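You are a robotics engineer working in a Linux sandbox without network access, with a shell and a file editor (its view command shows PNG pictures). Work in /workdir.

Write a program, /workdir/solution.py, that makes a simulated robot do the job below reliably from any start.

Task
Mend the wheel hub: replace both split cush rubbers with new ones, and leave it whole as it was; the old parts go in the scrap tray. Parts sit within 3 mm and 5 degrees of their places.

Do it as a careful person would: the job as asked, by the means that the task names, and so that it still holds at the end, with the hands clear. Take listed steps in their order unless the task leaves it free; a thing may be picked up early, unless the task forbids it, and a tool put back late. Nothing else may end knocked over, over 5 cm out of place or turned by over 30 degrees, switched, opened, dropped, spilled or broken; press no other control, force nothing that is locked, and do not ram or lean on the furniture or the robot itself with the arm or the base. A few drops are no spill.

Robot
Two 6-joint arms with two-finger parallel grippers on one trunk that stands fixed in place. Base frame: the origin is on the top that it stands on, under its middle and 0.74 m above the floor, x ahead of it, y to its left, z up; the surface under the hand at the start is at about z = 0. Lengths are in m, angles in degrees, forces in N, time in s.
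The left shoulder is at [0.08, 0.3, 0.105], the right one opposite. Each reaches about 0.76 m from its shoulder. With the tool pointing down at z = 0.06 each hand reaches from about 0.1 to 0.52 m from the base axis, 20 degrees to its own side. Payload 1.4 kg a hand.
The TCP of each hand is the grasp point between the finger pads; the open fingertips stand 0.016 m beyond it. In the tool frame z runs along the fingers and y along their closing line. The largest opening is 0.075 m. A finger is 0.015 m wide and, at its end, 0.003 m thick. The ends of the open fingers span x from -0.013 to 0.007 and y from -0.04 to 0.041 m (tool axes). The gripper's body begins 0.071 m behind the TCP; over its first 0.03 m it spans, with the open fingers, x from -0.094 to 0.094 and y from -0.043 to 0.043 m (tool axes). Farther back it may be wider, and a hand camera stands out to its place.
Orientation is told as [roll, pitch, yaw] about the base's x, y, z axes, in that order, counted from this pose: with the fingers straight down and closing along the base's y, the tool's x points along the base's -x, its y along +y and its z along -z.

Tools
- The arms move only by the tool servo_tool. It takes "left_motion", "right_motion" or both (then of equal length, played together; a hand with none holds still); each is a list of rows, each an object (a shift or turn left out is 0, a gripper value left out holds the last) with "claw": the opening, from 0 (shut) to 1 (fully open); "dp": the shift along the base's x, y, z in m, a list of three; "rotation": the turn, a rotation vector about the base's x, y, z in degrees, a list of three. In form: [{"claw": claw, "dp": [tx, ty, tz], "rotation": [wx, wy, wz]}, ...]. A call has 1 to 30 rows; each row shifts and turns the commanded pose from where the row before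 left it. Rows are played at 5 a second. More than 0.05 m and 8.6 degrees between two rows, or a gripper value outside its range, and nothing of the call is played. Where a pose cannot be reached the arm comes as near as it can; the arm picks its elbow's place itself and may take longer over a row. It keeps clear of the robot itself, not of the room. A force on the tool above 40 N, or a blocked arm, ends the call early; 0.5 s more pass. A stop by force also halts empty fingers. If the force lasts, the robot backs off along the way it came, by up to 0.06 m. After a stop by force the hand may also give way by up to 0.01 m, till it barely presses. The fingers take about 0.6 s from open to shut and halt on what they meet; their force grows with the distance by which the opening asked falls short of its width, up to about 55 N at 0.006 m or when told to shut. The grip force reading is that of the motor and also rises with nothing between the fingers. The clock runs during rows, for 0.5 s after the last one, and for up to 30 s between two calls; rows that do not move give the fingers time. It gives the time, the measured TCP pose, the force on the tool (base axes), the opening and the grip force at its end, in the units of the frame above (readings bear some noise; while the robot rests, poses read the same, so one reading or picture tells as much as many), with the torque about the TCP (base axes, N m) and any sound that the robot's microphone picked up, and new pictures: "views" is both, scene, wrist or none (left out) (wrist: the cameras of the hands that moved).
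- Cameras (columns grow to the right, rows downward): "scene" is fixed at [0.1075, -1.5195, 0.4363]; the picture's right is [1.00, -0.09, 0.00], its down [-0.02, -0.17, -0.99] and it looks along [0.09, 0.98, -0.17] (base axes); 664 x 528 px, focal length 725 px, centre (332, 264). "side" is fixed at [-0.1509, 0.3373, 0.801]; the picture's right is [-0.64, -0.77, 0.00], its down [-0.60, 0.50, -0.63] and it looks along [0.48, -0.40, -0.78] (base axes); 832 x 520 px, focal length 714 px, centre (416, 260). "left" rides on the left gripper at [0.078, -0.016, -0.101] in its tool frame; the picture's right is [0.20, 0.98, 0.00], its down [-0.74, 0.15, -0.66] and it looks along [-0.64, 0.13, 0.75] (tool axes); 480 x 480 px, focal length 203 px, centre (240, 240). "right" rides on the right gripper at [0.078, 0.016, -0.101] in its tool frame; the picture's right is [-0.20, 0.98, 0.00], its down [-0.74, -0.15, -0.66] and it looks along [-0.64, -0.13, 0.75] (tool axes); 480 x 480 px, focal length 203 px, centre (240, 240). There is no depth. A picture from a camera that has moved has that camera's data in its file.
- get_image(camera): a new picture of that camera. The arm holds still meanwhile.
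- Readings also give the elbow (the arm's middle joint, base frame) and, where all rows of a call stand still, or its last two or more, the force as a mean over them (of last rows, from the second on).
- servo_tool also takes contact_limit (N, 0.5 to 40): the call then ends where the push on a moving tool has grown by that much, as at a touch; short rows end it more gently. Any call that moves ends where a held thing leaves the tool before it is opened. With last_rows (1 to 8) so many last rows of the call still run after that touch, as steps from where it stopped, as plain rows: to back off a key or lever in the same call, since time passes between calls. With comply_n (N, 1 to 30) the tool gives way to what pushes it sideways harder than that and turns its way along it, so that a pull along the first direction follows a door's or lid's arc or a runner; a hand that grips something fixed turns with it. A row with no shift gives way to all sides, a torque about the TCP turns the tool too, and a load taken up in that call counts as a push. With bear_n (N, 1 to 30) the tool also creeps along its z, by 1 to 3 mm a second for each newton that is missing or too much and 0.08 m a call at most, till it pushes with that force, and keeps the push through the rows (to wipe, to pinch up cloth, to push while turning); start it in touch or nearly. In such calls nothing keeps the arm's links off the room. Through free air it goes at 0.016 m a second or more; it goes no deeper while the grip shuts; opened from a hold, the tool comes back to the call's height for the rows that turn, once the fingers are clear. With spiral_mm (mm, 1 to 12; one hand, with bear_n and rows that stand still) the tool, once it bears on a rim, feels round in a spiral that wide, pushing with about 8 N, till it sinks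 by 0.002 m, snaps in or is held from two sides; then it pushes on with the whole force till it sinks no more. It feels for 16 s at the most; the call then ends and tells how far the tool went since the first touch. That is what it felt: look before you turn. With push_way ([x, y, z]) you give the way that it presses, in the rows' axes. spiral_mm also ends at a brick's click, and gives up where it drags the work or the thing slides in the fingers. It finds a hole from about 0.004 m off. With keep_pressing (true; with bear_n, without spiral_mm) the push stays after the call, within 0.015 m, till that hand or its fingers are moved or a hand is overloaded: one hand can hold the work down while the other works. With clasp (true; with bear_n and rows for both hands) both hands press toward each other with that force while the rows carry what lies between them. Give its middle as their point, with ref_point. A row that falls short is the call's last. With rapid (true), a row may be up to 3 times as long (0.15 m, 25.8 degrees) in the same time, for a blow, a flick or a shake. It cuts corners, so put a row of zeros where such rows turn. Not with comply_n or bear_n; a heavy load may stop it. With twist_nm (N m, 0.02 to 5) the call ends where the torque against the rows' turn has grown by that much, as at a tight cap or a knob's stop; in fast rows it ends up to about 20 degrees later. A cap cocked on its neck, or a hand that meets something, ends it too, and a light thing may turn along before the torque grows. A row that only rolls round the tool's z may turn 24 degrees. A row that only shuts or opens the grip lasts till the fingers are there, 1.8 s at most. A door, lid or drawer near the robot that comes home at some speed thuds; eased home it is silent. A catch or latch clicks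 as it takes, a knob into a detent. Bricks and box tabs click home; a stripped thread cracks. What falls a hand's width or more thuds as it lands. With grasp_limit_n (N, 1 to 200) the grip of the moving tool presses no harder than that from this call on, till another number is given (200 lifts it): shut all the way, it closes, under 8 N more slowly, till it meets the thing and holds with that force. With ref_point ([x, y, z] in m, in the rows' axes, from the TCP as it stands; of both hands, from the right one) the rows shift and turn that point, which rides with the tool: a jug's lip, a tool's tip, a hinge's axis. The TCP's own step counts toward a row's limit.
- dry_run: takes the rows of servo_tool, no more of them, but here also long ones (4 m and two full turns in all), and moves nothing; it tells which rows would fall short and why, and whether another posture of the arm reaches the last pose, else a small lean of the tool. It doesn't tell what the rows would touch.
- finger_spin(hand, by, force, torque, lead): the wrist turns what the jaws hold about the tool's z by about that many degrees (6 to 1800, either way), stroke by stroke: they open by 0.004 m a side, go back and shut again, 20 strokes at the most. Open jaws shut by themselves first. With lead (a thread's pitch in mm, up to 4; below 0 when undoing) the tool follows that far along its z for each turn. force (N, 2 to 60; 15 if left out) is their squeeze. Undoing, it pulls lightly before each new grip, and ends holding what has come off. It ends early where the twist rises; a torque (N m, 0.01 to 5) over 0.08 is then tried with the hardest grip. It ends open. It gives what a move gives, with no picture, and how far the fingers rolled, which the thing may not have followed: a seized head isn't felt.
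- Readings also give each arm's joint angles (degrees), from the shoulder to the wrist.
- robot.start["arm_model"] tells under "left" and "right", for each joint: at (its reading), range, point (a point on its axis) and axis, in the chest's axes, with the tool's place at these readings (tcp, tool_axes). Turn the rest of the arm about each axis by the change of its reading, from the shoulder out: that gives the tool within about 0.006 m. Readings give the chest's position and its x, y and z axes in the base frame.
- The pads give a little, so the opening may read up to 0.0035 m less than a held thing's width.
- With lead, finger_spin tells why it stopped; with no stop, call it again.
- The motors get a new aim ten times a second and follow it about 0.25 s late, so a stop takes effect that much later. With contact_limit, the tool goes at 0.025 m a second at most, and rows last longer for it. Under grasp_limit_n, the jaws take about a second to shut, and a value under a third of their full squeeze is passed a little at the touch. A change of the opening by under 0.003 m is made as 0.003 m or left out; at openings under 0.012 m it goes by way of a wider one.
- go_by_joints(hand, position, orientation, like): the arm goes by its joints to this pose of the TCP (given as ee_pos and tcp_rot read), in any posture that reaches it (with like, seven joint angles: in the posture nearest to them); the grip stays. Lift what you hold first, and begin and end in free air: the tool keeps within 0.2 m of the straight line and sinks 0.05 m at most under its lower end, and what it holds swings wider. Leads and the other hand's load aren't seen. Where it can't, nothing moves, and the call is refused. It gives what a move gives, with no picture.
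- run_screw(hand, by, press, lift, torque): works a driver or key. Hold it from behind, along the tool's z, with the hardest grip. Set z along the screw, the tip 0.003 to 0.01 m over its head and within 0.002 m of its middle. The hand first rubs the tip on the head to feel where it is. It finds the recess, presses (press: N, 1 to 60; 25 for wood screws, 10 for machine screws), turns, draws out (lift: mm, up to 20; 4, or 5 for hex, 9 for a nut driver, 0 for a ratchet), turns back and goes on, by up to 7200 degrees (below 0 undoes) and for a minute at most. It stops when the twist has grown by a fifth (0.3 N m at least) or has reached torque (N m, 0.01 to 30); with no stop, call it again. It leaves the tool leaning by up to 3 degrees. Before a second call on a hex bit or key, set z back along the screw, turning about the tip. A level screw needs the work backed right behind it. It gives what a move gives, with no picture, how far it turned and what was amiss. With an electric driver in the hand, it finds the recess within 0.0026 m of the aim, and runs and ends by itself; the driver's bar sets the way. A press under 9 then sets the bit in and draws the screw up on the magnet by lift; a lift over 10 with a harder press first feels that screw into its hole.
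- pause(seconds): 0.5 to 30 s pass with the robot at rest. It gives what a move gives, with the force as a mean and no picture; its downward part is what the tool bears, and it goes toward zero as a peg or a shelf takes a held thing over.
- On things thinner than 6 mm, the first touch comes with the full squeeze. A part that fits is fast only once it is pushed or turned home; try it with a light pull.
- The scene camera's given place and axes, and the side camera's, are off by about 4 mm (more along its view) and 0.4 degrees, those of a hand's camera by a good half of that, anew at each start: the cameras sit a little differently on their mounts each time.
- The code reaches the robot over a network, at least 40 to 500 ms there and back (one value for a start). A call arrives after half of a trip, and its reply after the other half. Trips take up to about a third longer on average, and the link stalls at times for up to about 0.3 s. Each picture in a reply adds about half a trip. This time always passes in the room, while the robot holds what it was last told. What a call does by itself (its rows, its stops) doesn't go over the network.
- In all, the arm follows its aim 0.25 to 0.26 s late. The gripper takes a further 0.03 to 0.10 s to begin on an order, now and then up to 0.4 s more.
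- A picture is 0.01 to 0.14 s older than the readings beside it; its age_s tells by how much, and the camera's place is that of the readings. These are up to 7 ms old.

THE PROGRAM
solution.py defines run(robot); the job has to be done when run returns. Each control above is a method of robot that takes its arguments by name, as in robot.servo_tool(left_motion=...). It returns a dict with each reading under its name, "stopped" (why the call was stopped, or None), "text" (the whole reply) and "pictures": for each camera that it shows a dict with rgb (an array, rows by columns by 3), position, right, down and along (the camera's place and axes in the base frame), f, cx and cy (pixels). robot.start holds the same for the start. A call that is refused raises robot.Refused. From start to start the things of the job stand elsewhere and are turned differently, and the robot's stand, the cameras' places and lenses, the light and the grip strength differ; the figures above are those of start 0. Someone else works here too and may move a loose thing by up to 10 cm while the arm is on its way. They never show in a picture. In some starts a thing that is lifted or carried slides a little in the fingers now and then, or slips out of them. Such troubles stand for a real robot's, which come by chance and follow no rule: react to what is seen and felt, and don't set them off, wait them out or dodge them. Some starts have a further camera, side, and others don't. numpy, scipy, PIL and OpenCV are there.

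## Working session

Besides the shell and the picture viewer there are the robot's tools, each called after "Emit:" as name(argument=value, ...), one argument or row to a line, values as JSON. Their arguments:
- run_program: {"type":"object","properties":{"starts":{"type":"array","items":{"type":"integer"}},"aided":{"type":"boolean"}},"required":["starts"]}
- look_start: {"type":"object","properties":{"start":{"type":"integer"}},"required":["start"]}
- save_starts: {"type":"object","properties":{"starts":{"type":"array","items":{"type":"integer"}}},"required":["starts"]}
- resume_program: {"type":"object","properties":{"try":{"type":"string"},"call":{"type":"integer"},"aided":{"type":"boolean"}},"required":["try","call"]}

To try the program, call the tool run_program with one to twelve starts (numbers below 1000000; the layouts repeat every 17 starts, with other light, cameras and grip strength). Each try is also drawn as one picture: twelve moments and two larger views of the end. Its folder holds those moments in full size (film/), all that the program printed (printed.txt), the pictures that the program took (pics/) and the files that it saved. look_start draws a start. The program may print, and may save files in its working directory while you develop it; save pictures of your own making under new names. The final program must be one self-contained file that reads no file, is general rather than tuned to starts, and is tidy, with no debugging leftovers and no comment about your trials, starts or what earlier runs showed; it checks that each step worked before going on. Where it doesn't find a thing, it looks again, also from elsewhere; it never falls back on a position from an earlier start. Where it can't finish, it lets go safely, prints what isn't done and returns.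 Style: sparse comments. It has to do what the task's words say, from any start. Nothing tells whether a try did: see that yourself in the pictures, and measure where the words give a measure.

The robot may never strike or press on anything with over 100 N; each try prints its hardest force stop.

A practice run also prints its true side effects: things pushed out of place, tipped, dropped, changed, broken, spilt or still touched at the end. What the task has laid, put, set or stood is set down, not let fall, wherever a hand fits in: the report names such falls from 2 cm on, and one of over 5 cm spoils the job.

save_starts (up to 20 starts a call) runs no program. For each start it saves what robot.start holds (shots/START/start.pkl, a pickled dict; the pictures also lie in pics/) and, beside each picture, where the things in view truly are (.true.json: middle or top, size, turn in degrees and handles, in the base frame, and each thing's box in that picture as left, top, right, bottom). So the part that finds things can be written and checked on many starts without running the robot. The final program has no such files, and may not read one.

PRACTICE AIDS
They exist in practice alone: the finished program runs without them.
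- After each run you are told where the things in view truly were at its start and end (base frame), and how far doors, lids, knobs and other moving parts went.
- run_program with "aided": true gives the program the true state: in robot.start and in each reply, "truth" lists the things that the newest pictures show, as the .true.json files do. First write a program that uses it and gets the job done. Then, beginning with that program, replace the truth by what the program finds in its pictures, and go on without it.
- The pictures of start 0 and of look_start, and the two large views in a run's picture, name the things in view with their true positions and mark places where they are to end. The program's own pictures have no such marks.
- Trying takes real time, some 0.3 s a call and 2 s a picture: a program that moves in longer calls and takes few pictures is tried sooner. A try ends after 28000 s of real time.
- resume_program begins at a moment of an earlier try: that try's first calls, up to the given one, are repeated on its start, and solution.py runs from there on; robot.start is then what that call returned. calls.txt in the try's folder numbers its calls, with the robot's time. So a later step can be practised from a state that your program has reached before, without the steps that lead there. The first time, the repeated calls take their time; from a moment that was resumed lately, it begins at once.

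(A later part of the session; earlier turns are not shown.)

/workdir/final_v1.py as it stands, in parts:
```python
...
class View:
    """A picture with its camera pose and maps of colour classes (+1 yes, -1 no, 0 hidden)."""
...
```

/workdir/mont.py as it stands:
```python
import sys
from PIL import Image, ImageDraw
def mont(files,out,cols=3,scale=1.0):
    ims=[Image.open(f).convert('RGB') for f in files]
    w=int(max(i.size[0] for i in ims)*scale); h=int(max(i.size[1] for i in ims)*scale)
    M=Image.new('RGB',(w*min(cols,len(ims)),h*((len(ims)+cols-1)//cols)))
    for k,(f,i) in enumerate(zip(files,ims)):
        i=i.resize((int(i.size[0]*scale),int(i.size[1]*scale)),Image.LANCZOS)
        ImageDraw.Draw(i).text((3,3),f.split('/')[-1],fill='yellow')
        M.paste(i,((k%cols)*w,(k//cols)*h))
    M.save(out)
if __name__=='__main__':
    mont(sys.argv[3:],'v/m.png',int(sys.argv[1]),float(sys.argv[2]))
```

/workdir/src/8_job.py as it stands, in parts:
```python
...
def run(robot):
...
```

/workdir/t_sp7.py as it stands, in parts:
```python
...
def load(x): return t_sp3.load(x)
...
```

View /workdir/runs/034_start135/film.png

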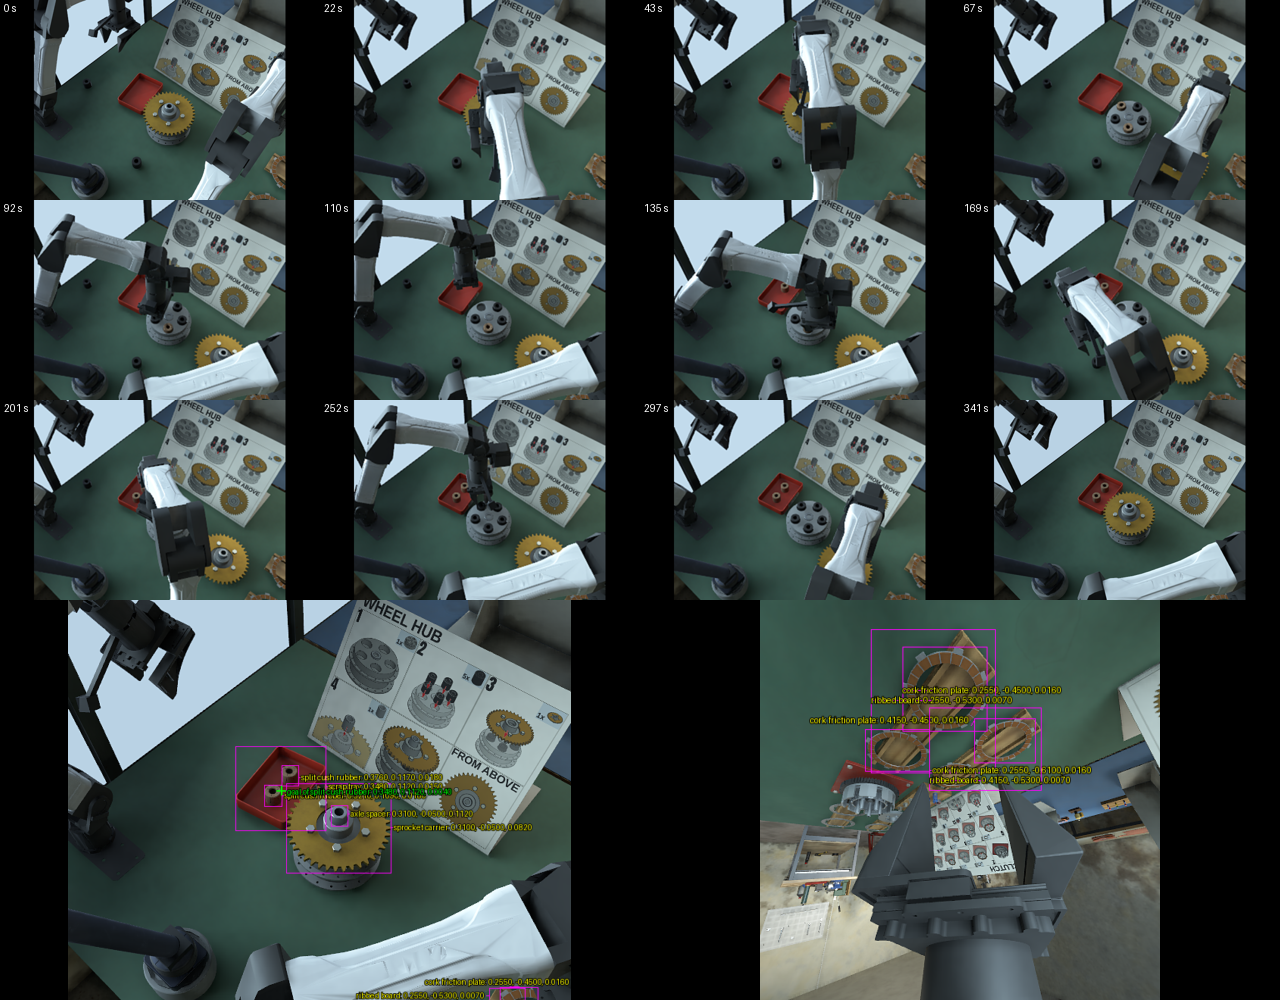

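```bash
cd /workdir; P=runs/034_start135/pics; python3 mont.py 4 0.65 $P/011_right.png $P/016_right.png $P/017_right.png $P/022_right.png $P/137_right.png $P/142_right.png $P/143_right.png $P/147_right.png; for s in 130 131 132 133 134 135 136 137 138 139 140 141; do echo -n "$s: "; wc -l < runs/034_start$s/calls.txt; done
```

```text
130: 127
131: 119
132: 126
133: 135
134: 110
135: 139
136: 120
137: 112
138: 119
139: 119
140: 116
141: 121
```

View /workdir/v/m.png

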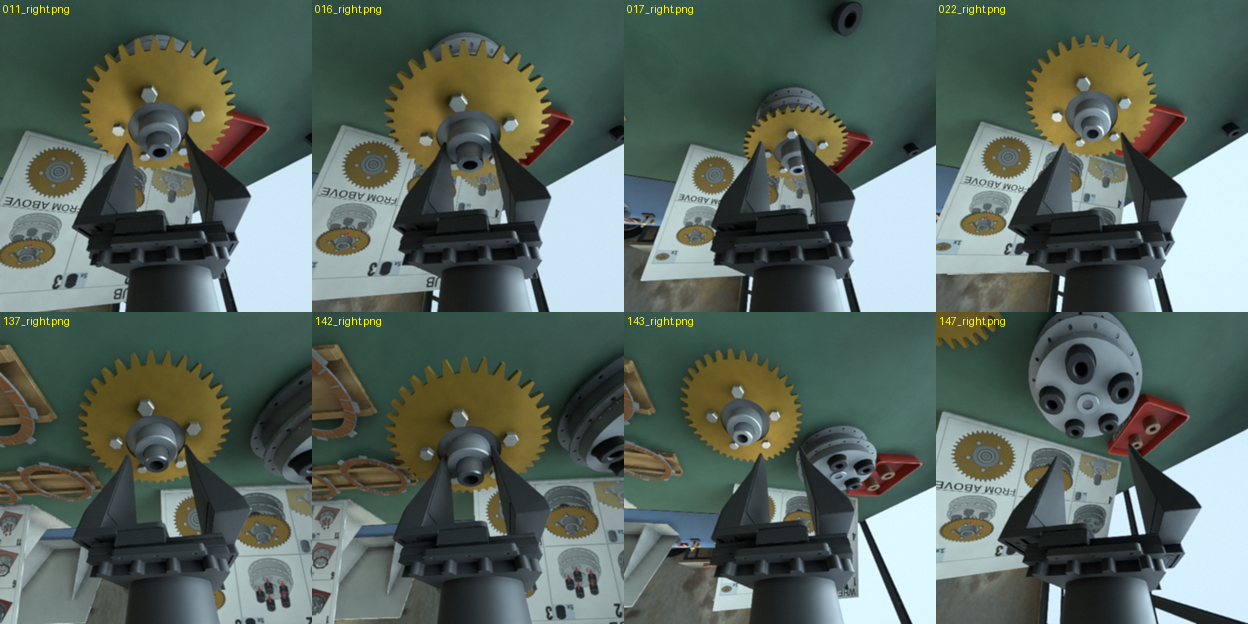

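Emit:
run_program(
  starts=[142,143,144,145,146,147,148,149,150,151,152,153],
)

```text
start 142: the program ran to its end; ended at 284 s after 113 calls; force stops 0; side effects: none; picture: runs/035_start142/film.png
truly, at the start (base frame, m): cush rubber middle [0.341, -0.165, 0.014], turned 27.0 degrees; cush rubber middle [0.286, 0.109, 0.014], turned 170.0 degrees; cush rubber middle [0.324, -0.094, 0.062], turned -90.0 degrees; sprocket carrier middle [0.31, -0.05, 0.082], turned -90.0 degrees; axle spacer middle [0.31, -0.05, 0.112], turned -90.0 degrees; split cush rubber middle [0.273, -0.077, 0.062], turned -90.0 degrees; scrap tray top [0.239, 0.27, 0.004], turned -27.0 degrees; cork friction plate middle [0.415, -0.45, 0.016], turned -12.0 degrees; scrap tray middle [0.239, 0.27, 0.015], turned -27.0 degrees; cork friction plate middle [0.255, -0.45, 0.016], turned -64.0 degrees; wheel hub leaflet middle [0.556, -0.108, 0.133], turned -81.0 degrees; ribbed board middle [0.415, -0.53, 0.007], turned -90.0 degrees; wheel hub middle [0.31, -0.05, 0.033], turned -90.0 degrees; ribbed board middle [0.255, -0.53, 0.007], turned -90.0 degrees; cork friction plate middle [0.415, -0.61, 0.016], turned -38.0 degrees
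truly, at the end (base frame, m): cush rubber middle [0.356, -0.05, 0.062], turned -90.0 degrees; cush rubber middle [0.273, -0.078, 0.062], turned 146.0 degrees; cush rubber middle [0.273, -0.023, 0.062], turned -90.0 degrees; cush rubber middle [0.324, -0.006, 0.062], turned 18.0 degrees; cush rubber middle [0.324, -0.094, 0.062], turned -90.0 degrees; sprocket carrier middle [0.31, -0.05, 0.082], turned -90.0 degrees; axle spacer middle [0.31, -0.05, 0.112], turned -90.0 degrees; split cush rubber middle [0.214, 0.285, 0.018], turned 1.0 degrees; split cush rubber middle [0.265, 0.258, 0.018], turned -80.0 degrees; scrap tray top [0.239, 0.27, 0.004], turned -27.0 degrees; cork friction plate middle [0.255, -0.45, 0.016], turned -64.0 degrees; scrap tray middle [0.239, 0.27, 0.015], turned -27.0 degrees; ribbed board middle [0.255, -0.53, 0.007], turned -90.0 degrees; cork friction plate middle [0.415, -0.45, 0.016], turned -12.0 degrees; cork friction plate middle [0.255, -0.61, 0.016], turned -90.0 degrees; ribbed board middle [0.415, -0.53, 0.007], turned -90.0 degrees

start 143: the program ran to its end; ended at 269 s after 114 calls; force stops 0; side effects: none; picture: runs/035_start143/film.png
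truly, at the start (base frame, m): cush rubber middle [0.151, 0.147, 0.014], turned -69.0 degrees; cush rubber middle [0.273, -0.023, 0.062], turned -90.0 degrees; cush rubber middle [0.198, 0.237, 0.014], turned 41.0 degrees; cush rubber middle [0.324, -0.094, 0.062], turned -90.0 degrees; sprocket carrier middle [0.31, -0.05, 0.082], turned -90.0 degrees; axle spacer middle [0.31, -0.05, 0.112], turned -90.0 degrees; split cush rubber middle [0.273, -0.077, 0.062], turned -90.0 degrees; scrap tray top [0.36, 0.17, 0.004], turned -90.0 degrees; scrap tray middle [0.36, 0.17, 0.015], turned -90.0 degrees; cork friction plate middle [0.415, -0.45, 0.016], turned -12.0 degrees; wheel hub leaflet middle [0.563, -0.132, 0.133], turned -92.0 degrees; cork friction plate middle [0.255, -0.45, 0.016], turned -64.0 degrees; ribbed board middle [0.415, -0.53, 0.007], turned -90.0 degrees; wheel hub middle [0.31, -0.05, 0.033], turned -90.0 degrees; ribbed board middle [0.255, -0.53, 0.007], turned -90.0 degrees; cork friction plate middle [0.415, -0.61, 0.016], turned -38.0 degrees
truly, at the end (base frame, m): cush rubber middle [0.356, -0.05, 0.062], turned -90.0 degrees; cush rubber middle [0.273, -0.076, 0.062], turned -51.0 degrees; cush rubber middle [0.273, -0.023, 0.062], turned -90.0 degrees; cush rubber middle [0.325, -0.006, 0.062], turned -37.0 degrees; cush rubber middle [0.324, -0.094, 0.062], turned -90.0 degrees; sprocket carrier middle [0.31, -0.05, 0.082], turned -90.0 degrees; axle spacer middle [0.31, -0.05, 0.112], turned -90.0 degrees; split cush rubber middle [0.362, 0.197, 0.018], turned -94.0 degrees; split cush rubber middle [0.362, 0.143, 0.018], turned -90.0 degrees; scrap tray top [0.36, 0.17, 0.004], turned -90.0 degrees; cork friction plate middle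 [0.255, -0.45, 0.016], turned -64.0 degrees; ribbed board middle [0.255, -0.53, 0.007], turned -90.0 degrees; scrap tray middle [0.36, 0.17, 0.015], turned -90.0 degrees; cork friction plate middle [0.415, -0.45, 0.016], turned -12.0 degrees; cork friction plate middle [0.255, -0.61, 0.016], turned -90.0 degrees; ribbed board middle [0.415, -0.53, 0.007], turned -90.0 degrees

start 144: the program ran to its end; ended at 359 s after 124 calls; force stops 0; side effects: none; picture: runs/035_start144/film.png
truly, at the start (base frame, m): cush rubber middle [0.007, 0.42, 0.014], turned -30.0 degrees; cush rubber middle [0.33, 0.322, 0.014], turned 177.0 degrees; sprocket carrier middle [0.26, 0.2, 0.082], turned -90.0 degrees; axle spacer middle [0.26, 0.2, 0.112], turned -90.0 degrees; ribbed board middle [0.365, -0.28, 0.007], turned -90.0 degrees; cork friction plate middle [0.365, -0.36, 0.016], turned -38.0 degrees; wheel hub leaflet middle [0.541, 0.231, 0.133], turned -91.0 degrees; cork friction plate middle [0.365, -0.2, 0.016], turned -12.0 degrees; wheel hub middle [0.26, 0.2, 0.033], turned -90.0 degrees; ribbed board middle [0.205, -0.28, 0.007], turned -90.0 degrees; cork friction plate middle [0.205, -0.36, 0.016], turned -90.0 degrees; cork friction plate middle [0.205, -0.2, 0.016], turned -64.0 degrees; parts board middle [0.38, -0.55, 0.011], turned -90.0 degrees; clutch leaflet middle [0.555, -0.55, 0.133], turned -90.0 degrees; scrap tray middle [0.21, 0.519, 0.015], turned -22.0 degrees
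truly, at the end (base frame, m): cush rubber middle [0.222, 0.173, 0.062], turned 122.0 degrees; cush rubber middle [0.274, 0.244, 0.062], turned 144.0 degrees; sprocket carrier middle [0.26, 0.2, 0.082], turned -90.0 degrees; axle spacer middle [0.26, 0.2, 0.112], turned -90.0 degrees; cork friction plate middle [0.205, -0.36, 0.016], turned -90.0 degrees; scrap tray middle [0.21, 0.519, 0.015], turned -22.0 degrees; ribbed board middle [0.205, -0.28, 0.007], turned -90.0 degrees; cork friction plate middle [0.365, -0.36, 0.016], turned -38.0 degrees; wheel hub middle [0.26, 0.2, 0.033], turned -90.0 degrees; ribbed board middle [0.365, -0.28, 0.007], turned -90.0 degrees; parts board middle [0.38, -0.55, 0.011], turned -90.0 degrees; cork friction plate middle [0.205, -0.2, 0.016], turned -64.0 degrees; cork friction plate middle [0.365, -0.2, 0.016], turned -12.0 degrees; wheel hub leaflet middle [0.541, 0.231, 0.133], turned -91.0 degrees; clutch leaflet middle [0.555, -0.55, 0.133], turned -90.0 degrees; steel clutch plate middle [0.205, -0.74, 0.015], turned -79.0 degrees

start 145: the program ran to its end; ended at 336 s after 125 calls; force stops 0; side effects: none; picture: runs/035_start145/film.png
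truly, at the start (base frame, m): cush rubber middle [0.001, 0.108, 0.014], turned 12.0 degrees; cush rubber middle [0.223, 0.027, 0.062], turned -90.0 degrees; cush rubber middle [0.135, 0.04, 0.014], turned -89.0 degrees; cush rubber middle [0.274, -0.044, 0.062], turned -90.0 degrees; sprocket carrier middle [0.26, 0.0, 0.082], turned -90.0 degrees; axle spacer middle [0.26, 0.0, 0.112], turned -90.0 degrees; split cush rubber middle [0.223, -0.027, 0.062], turned -90.0 degrees; scrap tray top [0.31, 0.22, 0.004], turned -90.0 degrees; cork friction plate middle [0.365, -0.4, 0.016], turned -12.0 degrees; scrap tray middle [0.31, 0.22, 0.015], turned -90.0 degrees; ribbed board middle [0.365, -0.48, 0.007], turned -90.0 degrees; cork friction plate middle [0.205, -0.4, 0.016], turned -64.0 degrees; cork friction plate middle [0.365, -0.56, 0.016], turned -38.0 degrees; ribbed board middle [0.205, -0.48, 0.007], turned -90.0 degrees; wheel hub leaflet middle [0.525, 0.023, 0.133], turned -94.0 degrees; wheel hub middle [0.26, 0.0, 0.033], turned -90.0 degrees
truly, at the end (base frame, m): cush rubber middle [0.306, 0.0, 0.062], turned -90.0 degrees; cush rubber middle [0.274, 0.044, 0.062], turned -109.0 degrees; cush rubber middle [0.223, 0.027, 0.062], turned -90.0 degrees; cush rubber middle [0.222, -0.027, 0.062], turned 140.0 degrees; cush rubber middle [0.274, -0.044, 0.062], turned -90.0 degrees; sprocket carrier middle [0.26, 0.0, 0.082], turned -90.0 degrees; axle spacer middle [0.26, 0.0, 0.112], turned -90.0 degrees; split cush rubber middle [0.311, 0.192, 0.018], turned -80.0 degrees; split cush rubber middle [0.31, 0.248, 0.018], turned -60.0 degrees; scrap tray top [0.31, 0.22, 0.004], turned -90.0 degrees; cork friction plate middle [0.205, -0.4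, 0.016], turned -64.0 degrees; ribbed board middle [0.205, -0.48, 0.007], turned -90.0 degrees; cork friction plate middle [0.205, -0.56, 0.016], turned -90.0 degrees; cork friction plate middle [0.365, -0.4, 0.016], turned -12.0 degrees; scrap tray middle [0.31, 0.22, 0.015], turned -90.0 degrees; ribbed board middle [0.365, -0.48, 0.007], turned -90.0 degrees

start 146: the program ran to its end; ended at 280 s after 119 calls; force stops 0; side effects: none; picture: runs/035_start146/film.png
truly, at the start (base frame, m): cush rubber middle [0.279, 0.274, 0.014], turned 99.0 degrees; cush rubber middle [0.143, 0.152, 0.014], turned -23.0 degrees; sprocket carrier middle [0.31, 0.15, 0.082], turned -90.0 degrees; axle spacer middle [0.31, 0.15, 0.112], turned -90.0 degrees; split cush rubber middle [0.273, 0.123, 0.062], turned -90.0 degrees; scrap tray top [0.204, 0.481, 0.004], turned -55.0 degrees; cork friction plate middle [0.415, -0.25, 0.016], turned -12.0 degrees; ribbed board middle [0.415, -0.33, 0.007], turned -90.0 degrees; cork friction plate middle [0.415, -0.41, 0.016], turned -38.0 degrees; wheel hub leaflet middle [0.56, 0.226, 0.133], turned -83.0 degrees; cork friction plate middle [0.255, -0.25, 0.016], turned -64.0 degrees; ribbed board middle [0.255, -0.33, 0.007], turned -90.0 degrees; wheel hub middle [0.31, 0.15, 0.033], turned -90.0 degrees; cork friction plate middle [0.255, -0.41, 0.016], turned -90.0 degrees; scrap tray middle [0.204, 0.481, 0.015], turned -55.0 degrees; parts board middle [0.43, -0.6, 0.011], turned -90.0 degrees
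truly, at the end (base frame, m): cush rubber middle [0.273, 0.123, 0.062], turned -18.0 degrees; cush rubber middle [0.324, 0.194, 0.062], turned 76.0 degrees; sprocket carrier middle [0.31, 0.15, 0.082], turned -90.0 degrees; axle spacer middle [0.31, 0.15, 0.112], turned -90.0 degrees; split cush rubber middle [0.219, 0.457, 0.018], turned -89.0 degrees; scrap tray top [0.204, 0.481, 0.004], turned -55.0 degrees; cork friction plate middle [0.255, -0.41, 0.016], turned -90.0 degrees; scrap tray middle [0.204, 0.481, 0.015], turned -55.0 degrees; ribbed board middle [0.255, -0.33, 0.007], turned -90.0 degrees; cork friction plate middle [0.255, -0.25, 0.016], turned -64.0 degrees; cork friction plate middle [0.415, -0.41, 0.016], turned -38.0 degrees; ribbed board middle [0.415, -0.33, 0.007], turned -90.0 degrees; cork friction plate middle [0.415, -0.25, 0.016], turned -12.0 degrees; wheel hub middle [0.31, 0.15, 0.033], turned -90.0 degrees; parts board middle [0.43, -0.6, 0.011], turned -90.0 degrees; wheel hub leaflet middle [0.56, 0.226, 0.133], turned -83.0 degrees

start 147: the program ran to its end; ended at 335 s after 125 calls; force stops 0; side effects: none; picture: runs/035_start147/film.png
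truly, at the start (base frame, m): cush rubber middle [0.351, 0.111, 0.014], turned -105.0 degrees; cush rubber middle [0.137, 0.039, 0.014], turned 30.0 degrees; cush rubber middle [0.324, -0.094, 0.062], turned -90.0 degrees; sprocket carrier middle [0.31, -0.05, 0.082], turned -90.0 degrees; axle spacer middle [0.31, -0.05, 0.112], turned -90.0 degrees; scrap tray top [0.245, 0.25, 0.004], turned 115.0 degrees; cork friction plate middle [0.415, -0.45, 0.016], turned -12.0 degrees; scrap tray middle [0.245, 0.25, 0.015], turned 115.0 degrees; cork friction plate middle [0.255, -0.45, 0.016], turned -64.0 degrees; wheel hub leaflet middle [0.55, -0.113, 0.133], turned -80.0 degrees; ribbed board middle [0.415, -0.53, 0.007], turned -90.0 degrees; wheel hub middle [0.31, -0.05, 0.033], turned -90.0 degrees; ribbed board middle [0.255, -0.53, 0.007], turned -90.0 degrees; cork friction plate middle [0.415, -0.61, 0.016], turned -38.0 degrees; cork friction plate middle [0.255, -0.61, 0.016], turned -90.0 degrees
truly, at the end (base frame, m): cush rubber middle [0.356, -0.05, 0.062], turned -90.0 degrees; cush rubber middle [0.324, -0.006, 0.062], turned -147.0 degrees; cush rubber middle [0.273, -0.023, 0.062], turned -90.0 degrees; cush rubber middle [0.273, -0.077, 0.062], turned 50.0 degrees; cush rubber middle [0.324, -0.094, 0.062], turned -90.0 degrees; sprocket carrier middle [0.31, -0.05, 0.082], turned -90.0 degrees; axle spacer middle [0.311, -0.05, 0.112], turned -90.0 degrees; split cush rubber middle [0.257, 0.227, 0.018], turned -91.0 degrees; split cush rubber middle [0.228, 0.288, 0.018], turned -100.0 degrees; scrap tray top [0.245, 0.25, 0.004], turned 115.0 degrees; cork friction plate middle [0.255, -0.45, 0.016], turned -64.0 degrees; scrap tray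 middle [0.245, 0.25, 0.015], turned 115.0 degrees; ribbed board middle [0.255, -0.53, 0.007], turned -90.0 degrees; cork friction plate middle [0.415, -0.45, 0.016], turned -12.0 degrees; cork friction plate middle [0.255, -0.61, 0.016], turned -90.0 degrees; ribbed board middle [0.415, -0.53, 0.007], turned -90.0 degrees

start 148: the program ran to its end; ended at 295 s after 120 calls; force stops 0; side effects: none; picture: runs/035_start148/film.png
truly, at the start (base frame, m): cush rubber middle [0.095, 0.123, 0.014], turned 89.0 degrees; cush rubber middle [0.273, -0.023, 0.062], turned -90.0 degrees; cush rubber middle [0.196, 0.077, 0.014], turned -127.0 degrees; cush rubber middle [0.324, -0.094, 0.062], turned -90.0 degrees; sprocket carrier middle [0.31, -0.05, 0.082], turned -90.0 degrees; axle spacer middle [0.31, -0.05, 0.112], turned -90.0 degrees; split cush rubber middle [0.273, -0.077, 0.062], turned -90.0 degrees; scrap tray top [0.311, 0.22, 0.004], turned -176.0 degrees; scrap tray middle [0.311, 0.22, 0.015], turned -176.0 degrees; cork friction plate middle [0.415, -0.45, 0.016], turned -12.0 degrees; cork friction plate middle [0.255, -0.45, 0.016], turned -64.0 degrees; ribbed board middle [0.415, -0.53, 0.007], turned -90.0 degrees; wheel hub leaflet middle [0.547, 0.077, 0.133], turned -93.0 degrees; wheel hub middle [0.31, -0.05, 0.033], turned -90.0 degrees; ribbed board middle [0.255, -0.53, 0.007], turned -90.0 degrees; cork friction plate middle [0.415, -0.61, 0.016], turned -38.0 degrees
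truly, at the end (base frame, m): cush rubber middle [0.356, -0.05, 0.062], turned -90.0 degrees; cush rubber middle [0.324, -0.007, 0.062], turned 79.0 degrees; cush rubber middle [0.273, -0.023, 0.062], turned -90.0 degrees; cush rubber middle [0.272, -0.076, 0.062], turned -158.0 degrees; cush rubber middle [0.324, -0.094, 0.062], turned -90.0 degrees; sprocket carrier middle [0.31, -0.05, 0.082], turned -91.0 degrees; axle spacer middle [0.31, -0.05, 0.112], turned -90.0 degrees; split cush rubber middle [0.286, 0.217, 0.018], turned -71.0 degrees; split cush rubber middle [0.355, 0.224, 0.018], turned -30.0 degrees; scrap tray top [0.311, 0.22, 0.004], turned -176.0 degrees; cork friction plate middle [0.255, -0.45, 0.016], turned -64.0 degrees; scrap tray middle [0.311, 0.22, 0.015], turned -176.0 degrees; ribbed board middle [0.255, -0.53, 0.007], turned -90.0 degrees; cork friction plate middle [0.415, -0.45, 0.016], turned -12.0 degrees; cork friction plate middle [0.255, -0.61, 0.016], turned -90.0 degrees; ribbed board middle [0.415, -0.53, 0.007], turned -90.0 degrees

start 149: the program ran to its end; ended at 282 s after 118 calls; force stops 0; side effects: none; picture: runs/035_start149/film.png
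truly, at the start (base frame, m): cush rubber middle [0.235, 0.083, 0.014], turned -109.0 degrees; cush rubber middle [0.273, -0.023, 0.062], turned -90.0 degrees; cush rubber middle [0.183, -0.127, 0.014], turned 44.0 degrees; cush rubber middle [0.324, -0.094, 0.062], turned -90.0 degrees; sprocket carrier middle [0.31, -0.05, 0.082], turned -90.0 degrees; axle spacer middle [0.31, -0.05, 0.112], turned -90.0 degrees; split cush rubber middle [0.273, -0.077, 0.062], turned -90.0 degrees; scrap tray top [0.36, 0.17, 0.004], turned -90.0 degrees; scrap tray middle [0.36, 0.17, 0.015], turned -90.0 degrees; cork friction plate middle [0.415, -0.45, 0.016], turned -12.0 degrees; wheel hub leaflet middle [0.541, -0.115, 0.133], turned -94.0 degrees; cork friction plate middle [0.255, -0.45, 0.016], turned -64.0 degrees; ribbed board middle [0.415, -0.53, 0.007], turned -90.0 degrees; wheel hub middle [0.31, -0.05, 0.033], turned -90.0 degrees; ribbed board middle [0.255, -0.53, 0.007], turned -90.0 degrees; cork friction plate middle [0.415, -0.61, 0.016], turned -38.0 degrees
truly, at the end (base frame, m): cush rubber middle [0.356, -0.05, 0.062], turned -90.0 degrees; cush rubber middle [0.324, -0.006, 0.062], turned -119.0 degrees; cush rubber middle [0.273, -0.023, 0.062], turned -90.0 degrees; cush rubber middle [0.273, -0.077, 0.062], turned -48.0 degrees; cush rubber middle [0.324, -0.094, 0.062], turned -90.0 degrees; sprocket carrier middle [0.31, -0.05, 0.082], turned -90.0 degrees; axle spacer middle [0.31, -0.05, 0.112], turned -90.0 degrees; split cush rubber middle [0.361, 0.196, 0.018], turned -92.0 degrees; split cush rubber middle [0.361, 0.142, 0.018], turned -90.0 degrees; scrap tray top [0.36, 0.17, 0.004], turned -90.0 degrees; cork friction plate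 middle [0.255, -0.45, 0.016], turned -64.0 degrees; ribbed board middle [0.255, -0.53, 0.007], turned -90.0 degrees; cork friction plate middle [0.415, -0.45, 0.016], turned -12.0 degrees; scrap tray middle [0.36, 0.17, 0.015], turned -90.0 degrees; cork friction plate middle [0.255, -0.61, 0.016], turned -90.0 degrees; ribbed board middle [0.415, -0.53, 0.007], turned -90.0 degrees

start 150: the program ran to its end; ended at 292 s after 122 calls; force stops 0; side effects: none; picture: runs/035_start150/film.png
truly, at the start (base frame, m): cush rubber middle [0.285, -0.173, 0.014], turned 21.0 degrees; cush rubber middle [-0.027, 0.246, 0.014], turned -148.0 degrees; cush rubber middle [0.224, -0.094, 0.062], turned -90.0 degrees; sprocket carrier middle [0.21, -0.05, 0.082], turned -90.0 degrees; axle spacer middle [0.21, -0.05, 0.112], turned -90.0 degrees; split cush rubber middle [0.173, -0.077, 0.062], turned -90.0 degrees; scrap tray top [0.257, 0.143, 0.004], turned 66.0 degrees; cork friction plate middle [0.315, -0.45, 0.016], turned -12.0 degrees; scrap tray middle [0.257, 0.143, 0.015], turned 66.0 degrees; ribbed board middle [0.315, -0.53, 0.007], turned -90.0 degrees; wheel hub leaflet middle [0.472, 0.021, 0.133], turned -93.0 degrees; wheel hub middle [0.21, -0.05, 0.033], turned -90.0 degrees; cork friction plate middle [0.315, -0.61, 0.016], turned -38.0 degrees
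truly, at the end (base frame, m): cush rubber middle [0.256, -0.05, 0.062], turned -90.0 degrees; cush rubber middle [0.173, -0.077, 0.062], turned 89.0 degrees; cush rubber middle [0.173, -0.023, 0.062], turned -90.0 degrees; cush rubber middle [0.224, -0.006, 0.062], turned -118.0 degrees; cush rubber middle [0.224, -0.094, 0.062], turned -90.0 degrees; sprocket carrier middle [0.21, -0.05, 0.082], turned -90.0 degrees; axle spacer middle [0.21, -0.051, 0.112], turned -90.0 degrees; split cush rubber middle [0.246, 0.118, 0.018], turned -10.0 degrees; scrap tray top [0.257, 0.143, 0.004], turned 66.0 degrees; cork friction plate middle [0.315, -0.45, 0.016], turned -12.0 degrees; cork friction plate middle [0.155, -0.45, 0.016], turned -64.0 degrees; ribbed board middle [0.315, -0.53, 0.007], turned -90.0 degrees; ribbed board middle [0.155, -0.53, 0.007], turned -90.0 degrees; scrap tray middle [0.257, 0.143, 0.015], turned 66.0 degrees; cork friction plate middle [0.315, -0.61, 0.016], turned -38.0 degrees; cork friction plate middle [0.155, -0.61, 0.016], turned -90.0 degrees

start 151: the program ran to its end; ended at 303 s after 129 calls; force stops 0; side effects: none; picture: runs/035_start151/film.png
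truly, at the start (base frame, m): cush rubber middle [0.185, 0.094, 0.014], turned -15.0 degrees; cush rubber middle [0.199, 0.229, 0.014], turned 107.0 degrees; cush rubber middle [0.324, 0.006, 0.062], turned -90.0 degrees; sprocket carrier middle [0.31, 0.05, 0.082], turned -90.0 degrees; axle spacer middle [0.31, 0.05, 0.112], turned -90.0 degrees; split cush rubber middle [0.273, 0.023, 0.062], turned -90.0 degrees; scrap tray top [0.36, 0.27, 0.004], turned -90.0 degrees; cork friction plate middle [0.415, -0.35, 0.016], turned -12.0 degrees; scrap tray middle [0.36, 0.27, 0.015], turned -90.0 degrees; ribbed board middle [0.415, -0.43, 0.007], turned -90.0 degrees; cork friction plate middle [0.255, -0.35, 0.016], turned -64.0 degrees; wheel hub leaflet middle [0.535, 0.163, 0.133], turned -91.0 degrees; ribbed board middle [0.255, -0.43, 0.007], turned -90.0 degrees; cork friction plate middle [0.415, -0.51, 0.016], turned -38.0 degrees; cork friction plate middle [0.255, -0.51, 0.016], turned -90.0 degrees; wheel hub middle [0.31, 0.05, 0.033], turned -90.0 degrees
truly, at the end (base frame, m): cush rubber middle [0.273, 0.023, 0.062], turned 14.0 degrees; cush rubber middle [0.324, 0.094, 0.062], turned 94.0 degrees; cush rubber middle [0.324, 0.006, 0.062], turned -90.0 degrees; sprocket carrier middle [0.31, 0.05, 0.082], turned -90.0 degrees; axle spacer middle [0.31, 0.05, 0.112], turned -90.0 degrees; split cush rubber middle [0.358, 0.242, 0.018], turned -61.0 degrees; split cush rubber middle [0.36, 0.297, 0.018], turned -50.0 degrees; scrap tray top [0.36, 0.27, 0.004], turned -90.0 degrees; cork friction plate middle [0.255, -0.35, 0.016], turned -64.0 degrees; ribbed board middle [0.255, -0.43, 0.007], turned -90.0 degrees; cork friction plate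 middle [0.255, -0.51, 0.016], turned -90.0 degrees; scrap tray middle [0.36, 0.27, 0.015], turned -90.0 degrees; cork friction plate middle [0.415, -0.35, 0.016], turned -12.0 degrees; ribbed board middle [0.415, -0.43, 0.007], turned -90.0 degrees; cork friction plate middle [0.415, -0.51, 0.016], turned -38.0 degrees; wheel hub leaflet middle [0.535, 0.163, 0.133], turned -91.0 degrees

start 152: the program ran to its end; ended at 300 s after 119 calls; force stops 0; side effects: none; picture: runs/035_start152/film.png
truly, at the start (base frame, m): cush rubber middle [0.356, -0.05, 0.062], turned -90.0 degrees; cush rubber middle [0.137, -0.061, 0.014], turned 85.0 degrees; cush rubber middle [0.251, 0.302, 0.014], turned -160.0 degrees; cush rubber middle [0.324, -0.094, 0.062], turned -90.0 degrees; sprocket carrier middle [0.31, -0.05, 0.082], turned -90.0 degrees; axle spacer middle [0.31, -0.05, 0.112], turned -90.0 degrees; split cush rubber middle [0.273, -0.077, 0.062], turned -90.0 degrees; scrap tray top [0.348, 0.112, 0.004], turned 9.0 degrees; cork friction plate middle [0.415, -0.45, 0.016], turned -12.0 degrees; scrap tray middle [0.348, 0.112, 0.015], turned 9.0 degrees; cork friction plate middle [0.255, -0.45, 0.016], turned -64.0 degrees; ribbed board middle [0.415, -0.53, 0.007], turned -90.0 degrees; wheel hub middle [0.31, -0.05, 0.033], turned -90.0 degrees; ribbed board middle [0.255, -0.53, 0.007], turned -90.0 degrees; wheel hub leaflet middle [0.572, -0.048, 0.133], turned -91.0 degrees; cork friction plate middle [0.415, -0.61, 0.016], turned -38.0 degrees
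truly, at the end (base frame, m): cush rubber middle [0.356, -0.05, 0.062], turned -90.0 degrees; cush rubber middle [0.272, -0.077, 0.062], turned 104.0 degrees; cush rubber middle [0.273, -0.023, 0.062], turned -90.0 degrees; cush rubber middle [0.325, -0.007, 0.062], turned 30.0 degrees; cush rubber middle [0.324, -0.094, 0.062], turned -90.0 degrees; sprocket carrier middle [0.31, -0.05, 0.082], turned -90.0 degrees; axle spacer middle [0.31, -0.051, 0.112], turned -90.0 degrees; scrap tray top [0.348, 0.112, 0.004], turned 9.0 degrees; cork friction plate middle [0.255, -0.45, 0.016], turned -64.0 degrees; ribbed board middle [0.255, -0.53, 0.007], turned -90.0 degrees; cork friction plate middle [0.415, -0.45, 0.016], turned -12.0 degrees; cork friction plate middle [0.255, -0.61, 0.016], turned -90.0 degrees; scrap tray middle [0.348, 0.112, 0.015], turned 9.0 degrees; ribbed board middle [0.415, -0.53, 0.007], turned -90.0 degrees; cork friction plate middle [0.415, -0.61, 0.016], turned -38.0 degrees; wheel hub middle [0.31, -0.05, 0.033], turned -90.0 degrees

start 153: the program ran to its end; ended at 307 s after 120 calls; force stops 0; side effects: none; picture: runs/035_start153/film.png
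truly, at the start (base frame, m): cush rubber middle [0.188, 0.02, 0.014], turned -129.0 degrees; cush rubber middle [0.141, 0.137, 0.014], turned -176.0 degrees; cush rubber middle [0.324, -0.044, 0.062], turned -90.0 degrees; sprocket carrier middle [0.31, 0.0, 0.082], turned -90.0 degrees; axle spacer middle [0.31, 0.0, 0.112], turned -90.0 degrees; split cush rubber middle [0.273, -0.027, 0.062], turned -90.0 degrees; scrap tray top [0.353, 0.178, 0.004], turned -86.0 degrees; cork friction plate middle [0.415, -0.4, 0.016], turned -12.0 degrees; scrap tray middle [0.353, 0.178, 0.015], turned -86.0 degrees; cork friction plate middle [0.255, -0.4, 0.016], turned -64.0 degrees; ribbed board middle [0.415, -0.48, 0.007], turned -90.0 degrees; ribbed board middle [0.255, -0.48, 0.007], turned -90.0 degrees; cork friction plate middle [0.415, -0.56, 0.016], turned -38.0 degrees; wheel hub leaflet middle [0.542, 0.013, 0.133], turned -86.0 degrees; cork friction plate middle [0.255, -0.56, 0.016], turned -90.0 degrees; wheel hub middle [0.31, 0.0, 0.033], turned -90.0 degrees
truly, at the end (base frame, m): cush rubber middle [0.356, 0.0, 0.062], turned -90.0 degrees; cush rubber middle [0.324, 0.043, 0.062], turned 93.0 degrees; cush rubber middle [0.273, 0.027, 0.062], turned -90.0 degrees; cush rubber middle [0.273, -0.028, 0.062], turned 54.0 degrees; cush rubber middle [0.324, -0.044, 0.062], turned -90.0 degrees; sprocket carrier middle [0.31, 0.0, 0.082], turned -90.0 degrees; axle spacer middle [0.311, 0.0, 0.112], turned -90.0 degrees; split cush rubber middle [0.355, 0.149, 0.018], turned -90.0 degrees; cork friction plate middle [0.255, -0.4, 0.016], turned -64.0 degrees; ribbed board middle [0.255, -0.48, 0.007], turned -90.0 degrees; cork friction plate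 middle [0.255, -0.56, 0.016], turned -90.0 degrees; cork friction plate middle [0.415, -0.4, 0.016], turned -12.0 degrees; scrap tray middle [0.353, 0.178, 0.015], turned -86.0 degrees; ribbed board middle [0.415, -0.48, 0.007], turned -90.0 degrees; cork friction plate middle [0.415, -0.56, 0.016], turned -38.0 degrees; wheel hub middle [0.31, 0.0, 0.033], turned -90.0 degrees
```

```bash
cd /workdir; grep -c pause runs/035_start*/calls.txt; wc -c runs/035_start*/printed.txt | head -12
cat > t_end2.py <<'E'
"""for each run: the hand picture with most separate tan blobs inside the tray, and the last of the open hub"""
import sys,glob,cv2,numpy as np,util
import final_v1 as S
tiles=[]
for d in sys.argv[1:]:
    fs=sorted(f for f in glob.glob(d+'/pics/*.png') if 'left' in f or 'right' in f)
    best=None
    for f in fs[20:]:
        v=S.View(util.load(f[:-4])); red=np.uint8(v.classes['red']>.5)
        red=cv2.morphologyEx(red,cv2.MORPH_OPEN,np.ones((3,3)))
        if red.sum()<1500: continue
        n,lab,st,_=cv2.connectedComponentsWithStats(red); k=1+np.argmax(st[1:,4])
        hull=cv2.convexHull(np.argwhere(lab==k)[:,::-1].astype(np.int32)); m=cv2.fillConvexPoly(np.zeros_like(red),hull,1)
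        warm=cv2.morphologyEx(np.uint8((v.classes['warm']>.5)&(m>0)&(red==0)),cv2.MORPH_OPEN,np.ones((3,3)))
        n2,_,s2,_=cv2.connectedComponentsWithStats(warm); a=sorted(s2[1:,4])[::-1]
        sc=a[1] if len(a)>1 else 0
        if best is None or sc>=best[0]: best=(sc,f,st[k])
    warm=[float((S.View(util.load(f[:-4])).classes['warm'][60:260,140:340]>.5).mean()) for f in fs[-26:]]
    k=max(i for i in range(len(warm)-4) if warm[i]<.05)
    for f,c in ((best[1],(best[2][0]+best[2][2]//2,best[2][1]+best[2][3]//2)),(fs[-26:][k],(240,160))):
        x=int(np.clip(c[0]-140,0,200)); y=int(np.clip(c[1]-140,0,200))
        im=cv2.resize(cv2.imread(f)[y:y+280,x:x+280],(220,220),interpolation=cv2.INTER_AREA)
        cv2.putText(im,d.split('_')[-1]+' '+f.split('/')[-1][:3],(4,14),0,.45,(0,255,255),1); tiles.append(im)
while len(tiles)%6: tiles.append(tiles[0]*0)
cv2.imwrite('v/m.png',np.vstack([np.hstack(tiles[i:i+6]) for i in range(0,len(tiles),6)]))
E
python3 t_end2.py runs/035_start*
```

```text
runs/035_start142/calls.txt:0
runs/035_start143/calls.txt:0
runs/035_start144/calls.txt:0
runs/035_start145/calls.txt:0
runs/035_start146/calls.txt:0
runs/035_start147/calls.txt:0
runs/035_start148/calls.txt:0
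runs/035_start149/calls.txt:0
runs/035_start150/calls.txt:0
runs/035_start151/calls.txt:0
runs/035_start152/calls.txt:0
runs/035_start153/calls.txt:0
0 runs/035_start142/printed.txt
0 runs/035_start143/printed.txt
0 runs/035_start144/printed.txt
0 runs/035_start145/printed.txt
0 runs/035_start146/printed.txt
0 runs/035_start147/printed.txt
0 runs/035_start148/printed.txt
0 runs/035_start149/printed.txt
0 runs/035_start150/printed.txt
0 runs/035_start151/printed.txt
0 runs/035_start152/printed.txt
0 runs/035_start153/printed.txt
```

View /workdir/v/m.png

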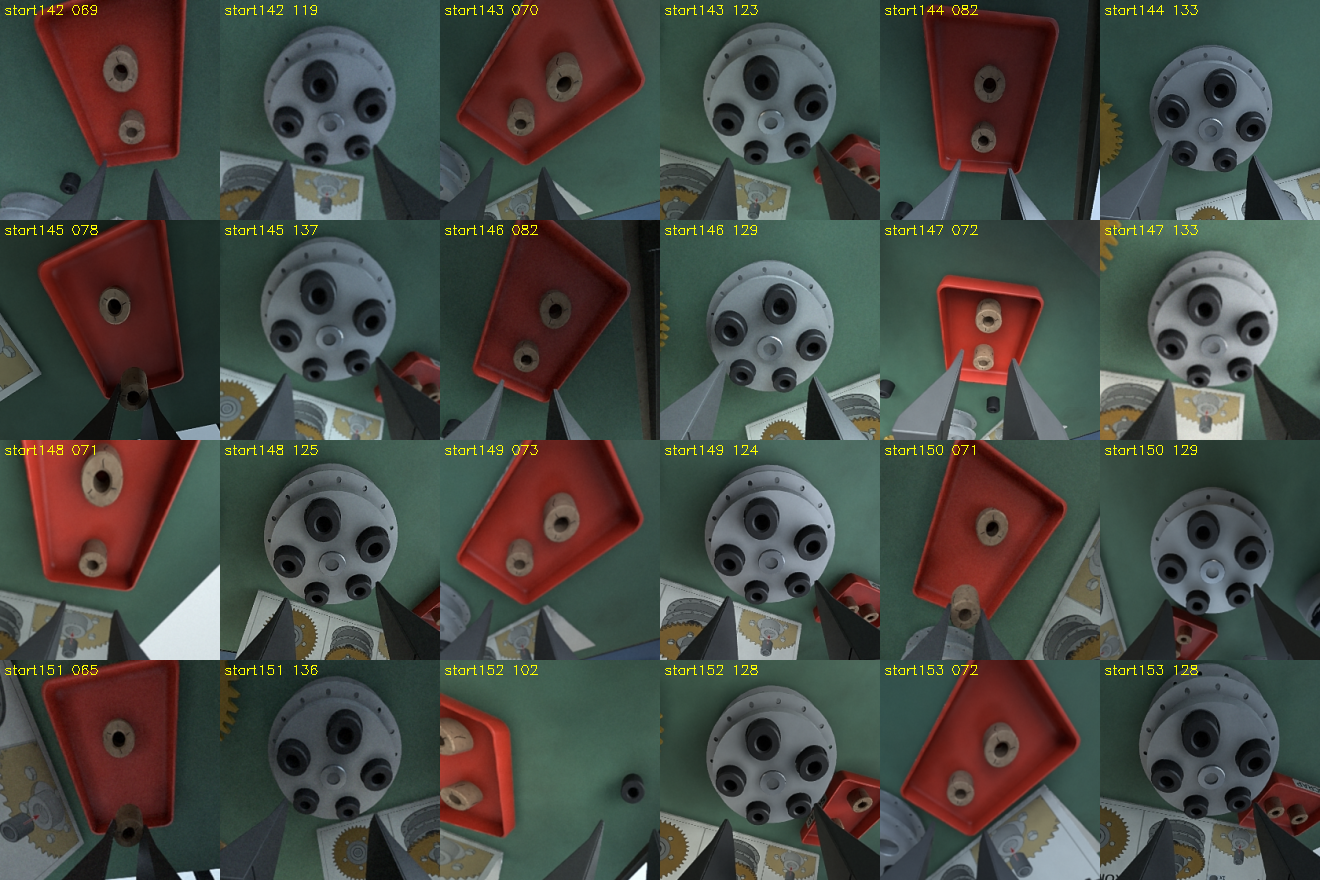

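```bash
cd /workdir; ls runs/035_start150/pics | grep png | sed -n '35,48p' | tr '\n' ' '; python3 t_end2.py runs/034_start*; cp v/m.png v/m034.png; python3 - <<'E'
import glob,subprocess
fs=sorted(f for f in glob.glob('runs/035_start150/pics/*.png'))
k=[i for i,f in enumerate(fs) if '/071_' in f][0]
subprocess.run(['python3','mont.py','3','0.7']+fs[k+1:k+4])
E
```

```text
088_right.png 089_right.png 091_right.png 092_right.png 093_right.png 094_right.png 096_right.png 097_right.png 101_right.png 104_left.png 106_left.png 109_left.png 110_left.png 111_left.png 
```

View /workdir/v/m.png

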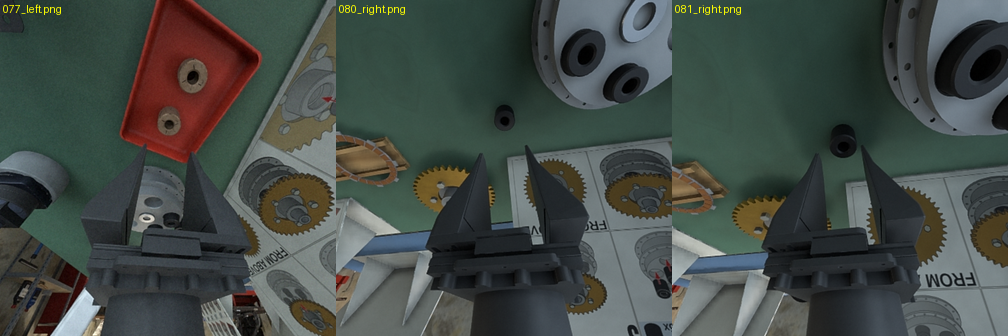

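View /workdir/v/m034.png

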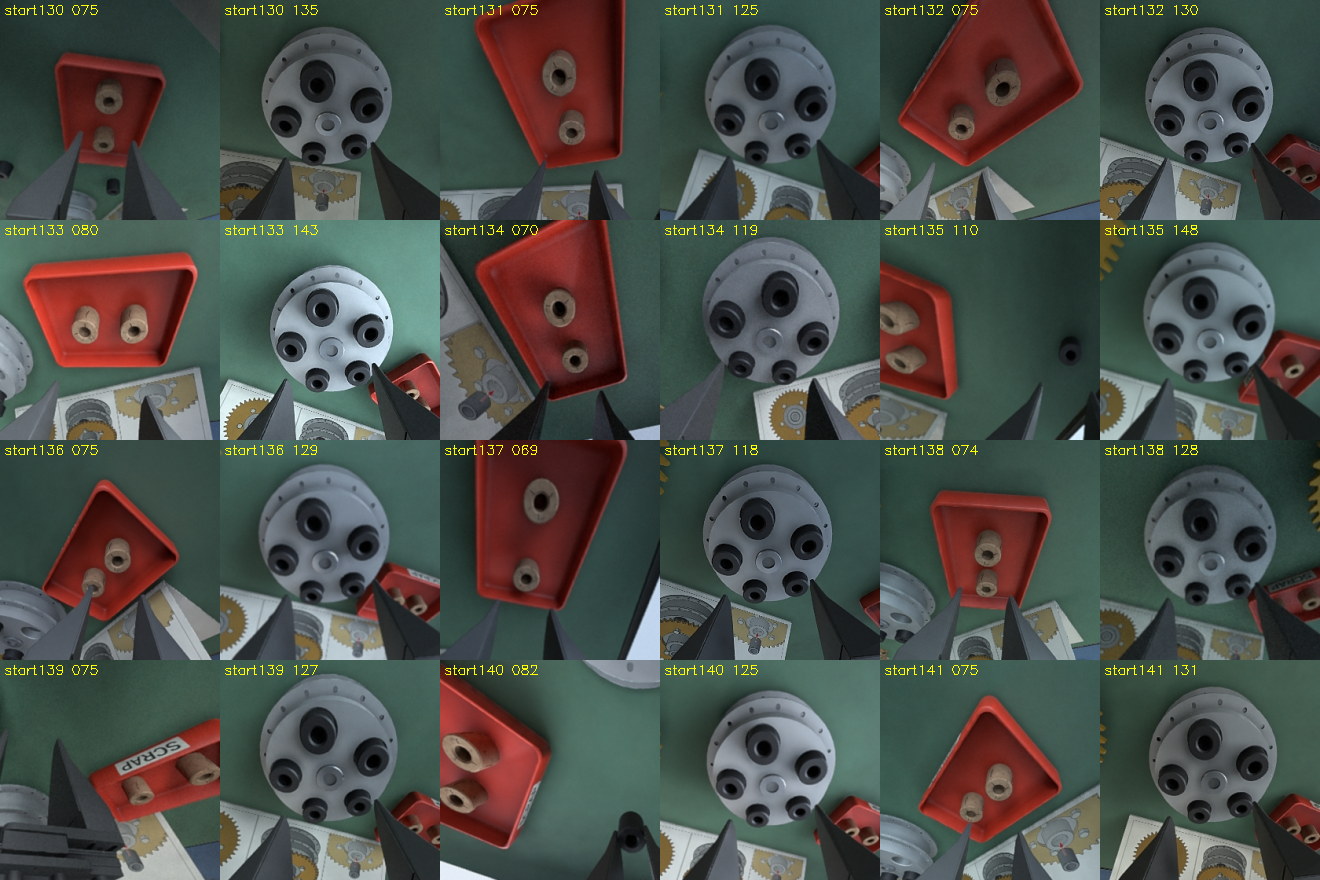

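```bash
cd /workdir; python3 - <<'E'
import glob,cv2,numpy as np
for name,d in (('a','runs/034_start133'),('b','runs/035_start151')):
    fs=sorted(f for f in glob.glob(d+'/pics/*.png') if ('left' in f or 'right' in f) and '/000_' not in f)
    T=[]
    for f in fs:
        im=cv2.resize(cv2.imread(f)[40:300,110:370],(118,118),interpolation=cv2.INTER_AREA)
        cv2.putText(im,f.split('/')[-1][:5],(2,10),0,.35,(0,255,255),1); T.append(im)
    while len(T)%12: T.append(T[0]*0)
    cv2.imwrite(f'v/seq_{name}.png',np.vstack([np.hstack(T[i:i+12]) for i in range(0,len(T),12)]))
E
cmp solution.py final_v1.py && cmp solution.py runs/035_start153/solution.py && echo same; grep -n "#" solution.py; grep -nE "open\(|pickle|truth|imwrite|imread|np\.load|np\.save" solution.py; grep -n "^import\|^from" solution.py; grep -n "print(" solution.py
```

```text
same
16:# Part sizes. Hub and carrier share one frame when assembled, with its origin on the bench.
122:BENCH_TINT = -0.35, -0.11  # Log of red and of blue over green; the bench serves as white balance.
235:# Edge models are rows of point, tangent, colour step from outside to inside (0: any), and visibility.
605:# Balls (x, y, z, radius) that fill the links.
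1003:NEAREST_WALL, WINDOW_GAP = 0.45, 0.085  # A window stands past the left edge of the bench.
1265:CARRIER_SQUEEZE = 0.039  # Full force on the boss, yet never so narrow as to pinch the spacer.
2:import contextlib
3:import itertools
5:import cv2
6:import numpy as np
7:from scipy.optimize import least_squares
8:from scipy.spatial.distance import cdist
9:from scipy.spatial.transform import Rotation
1738:        print(f"Not finished ({reason}):", "; ".join(job.undone()))
```

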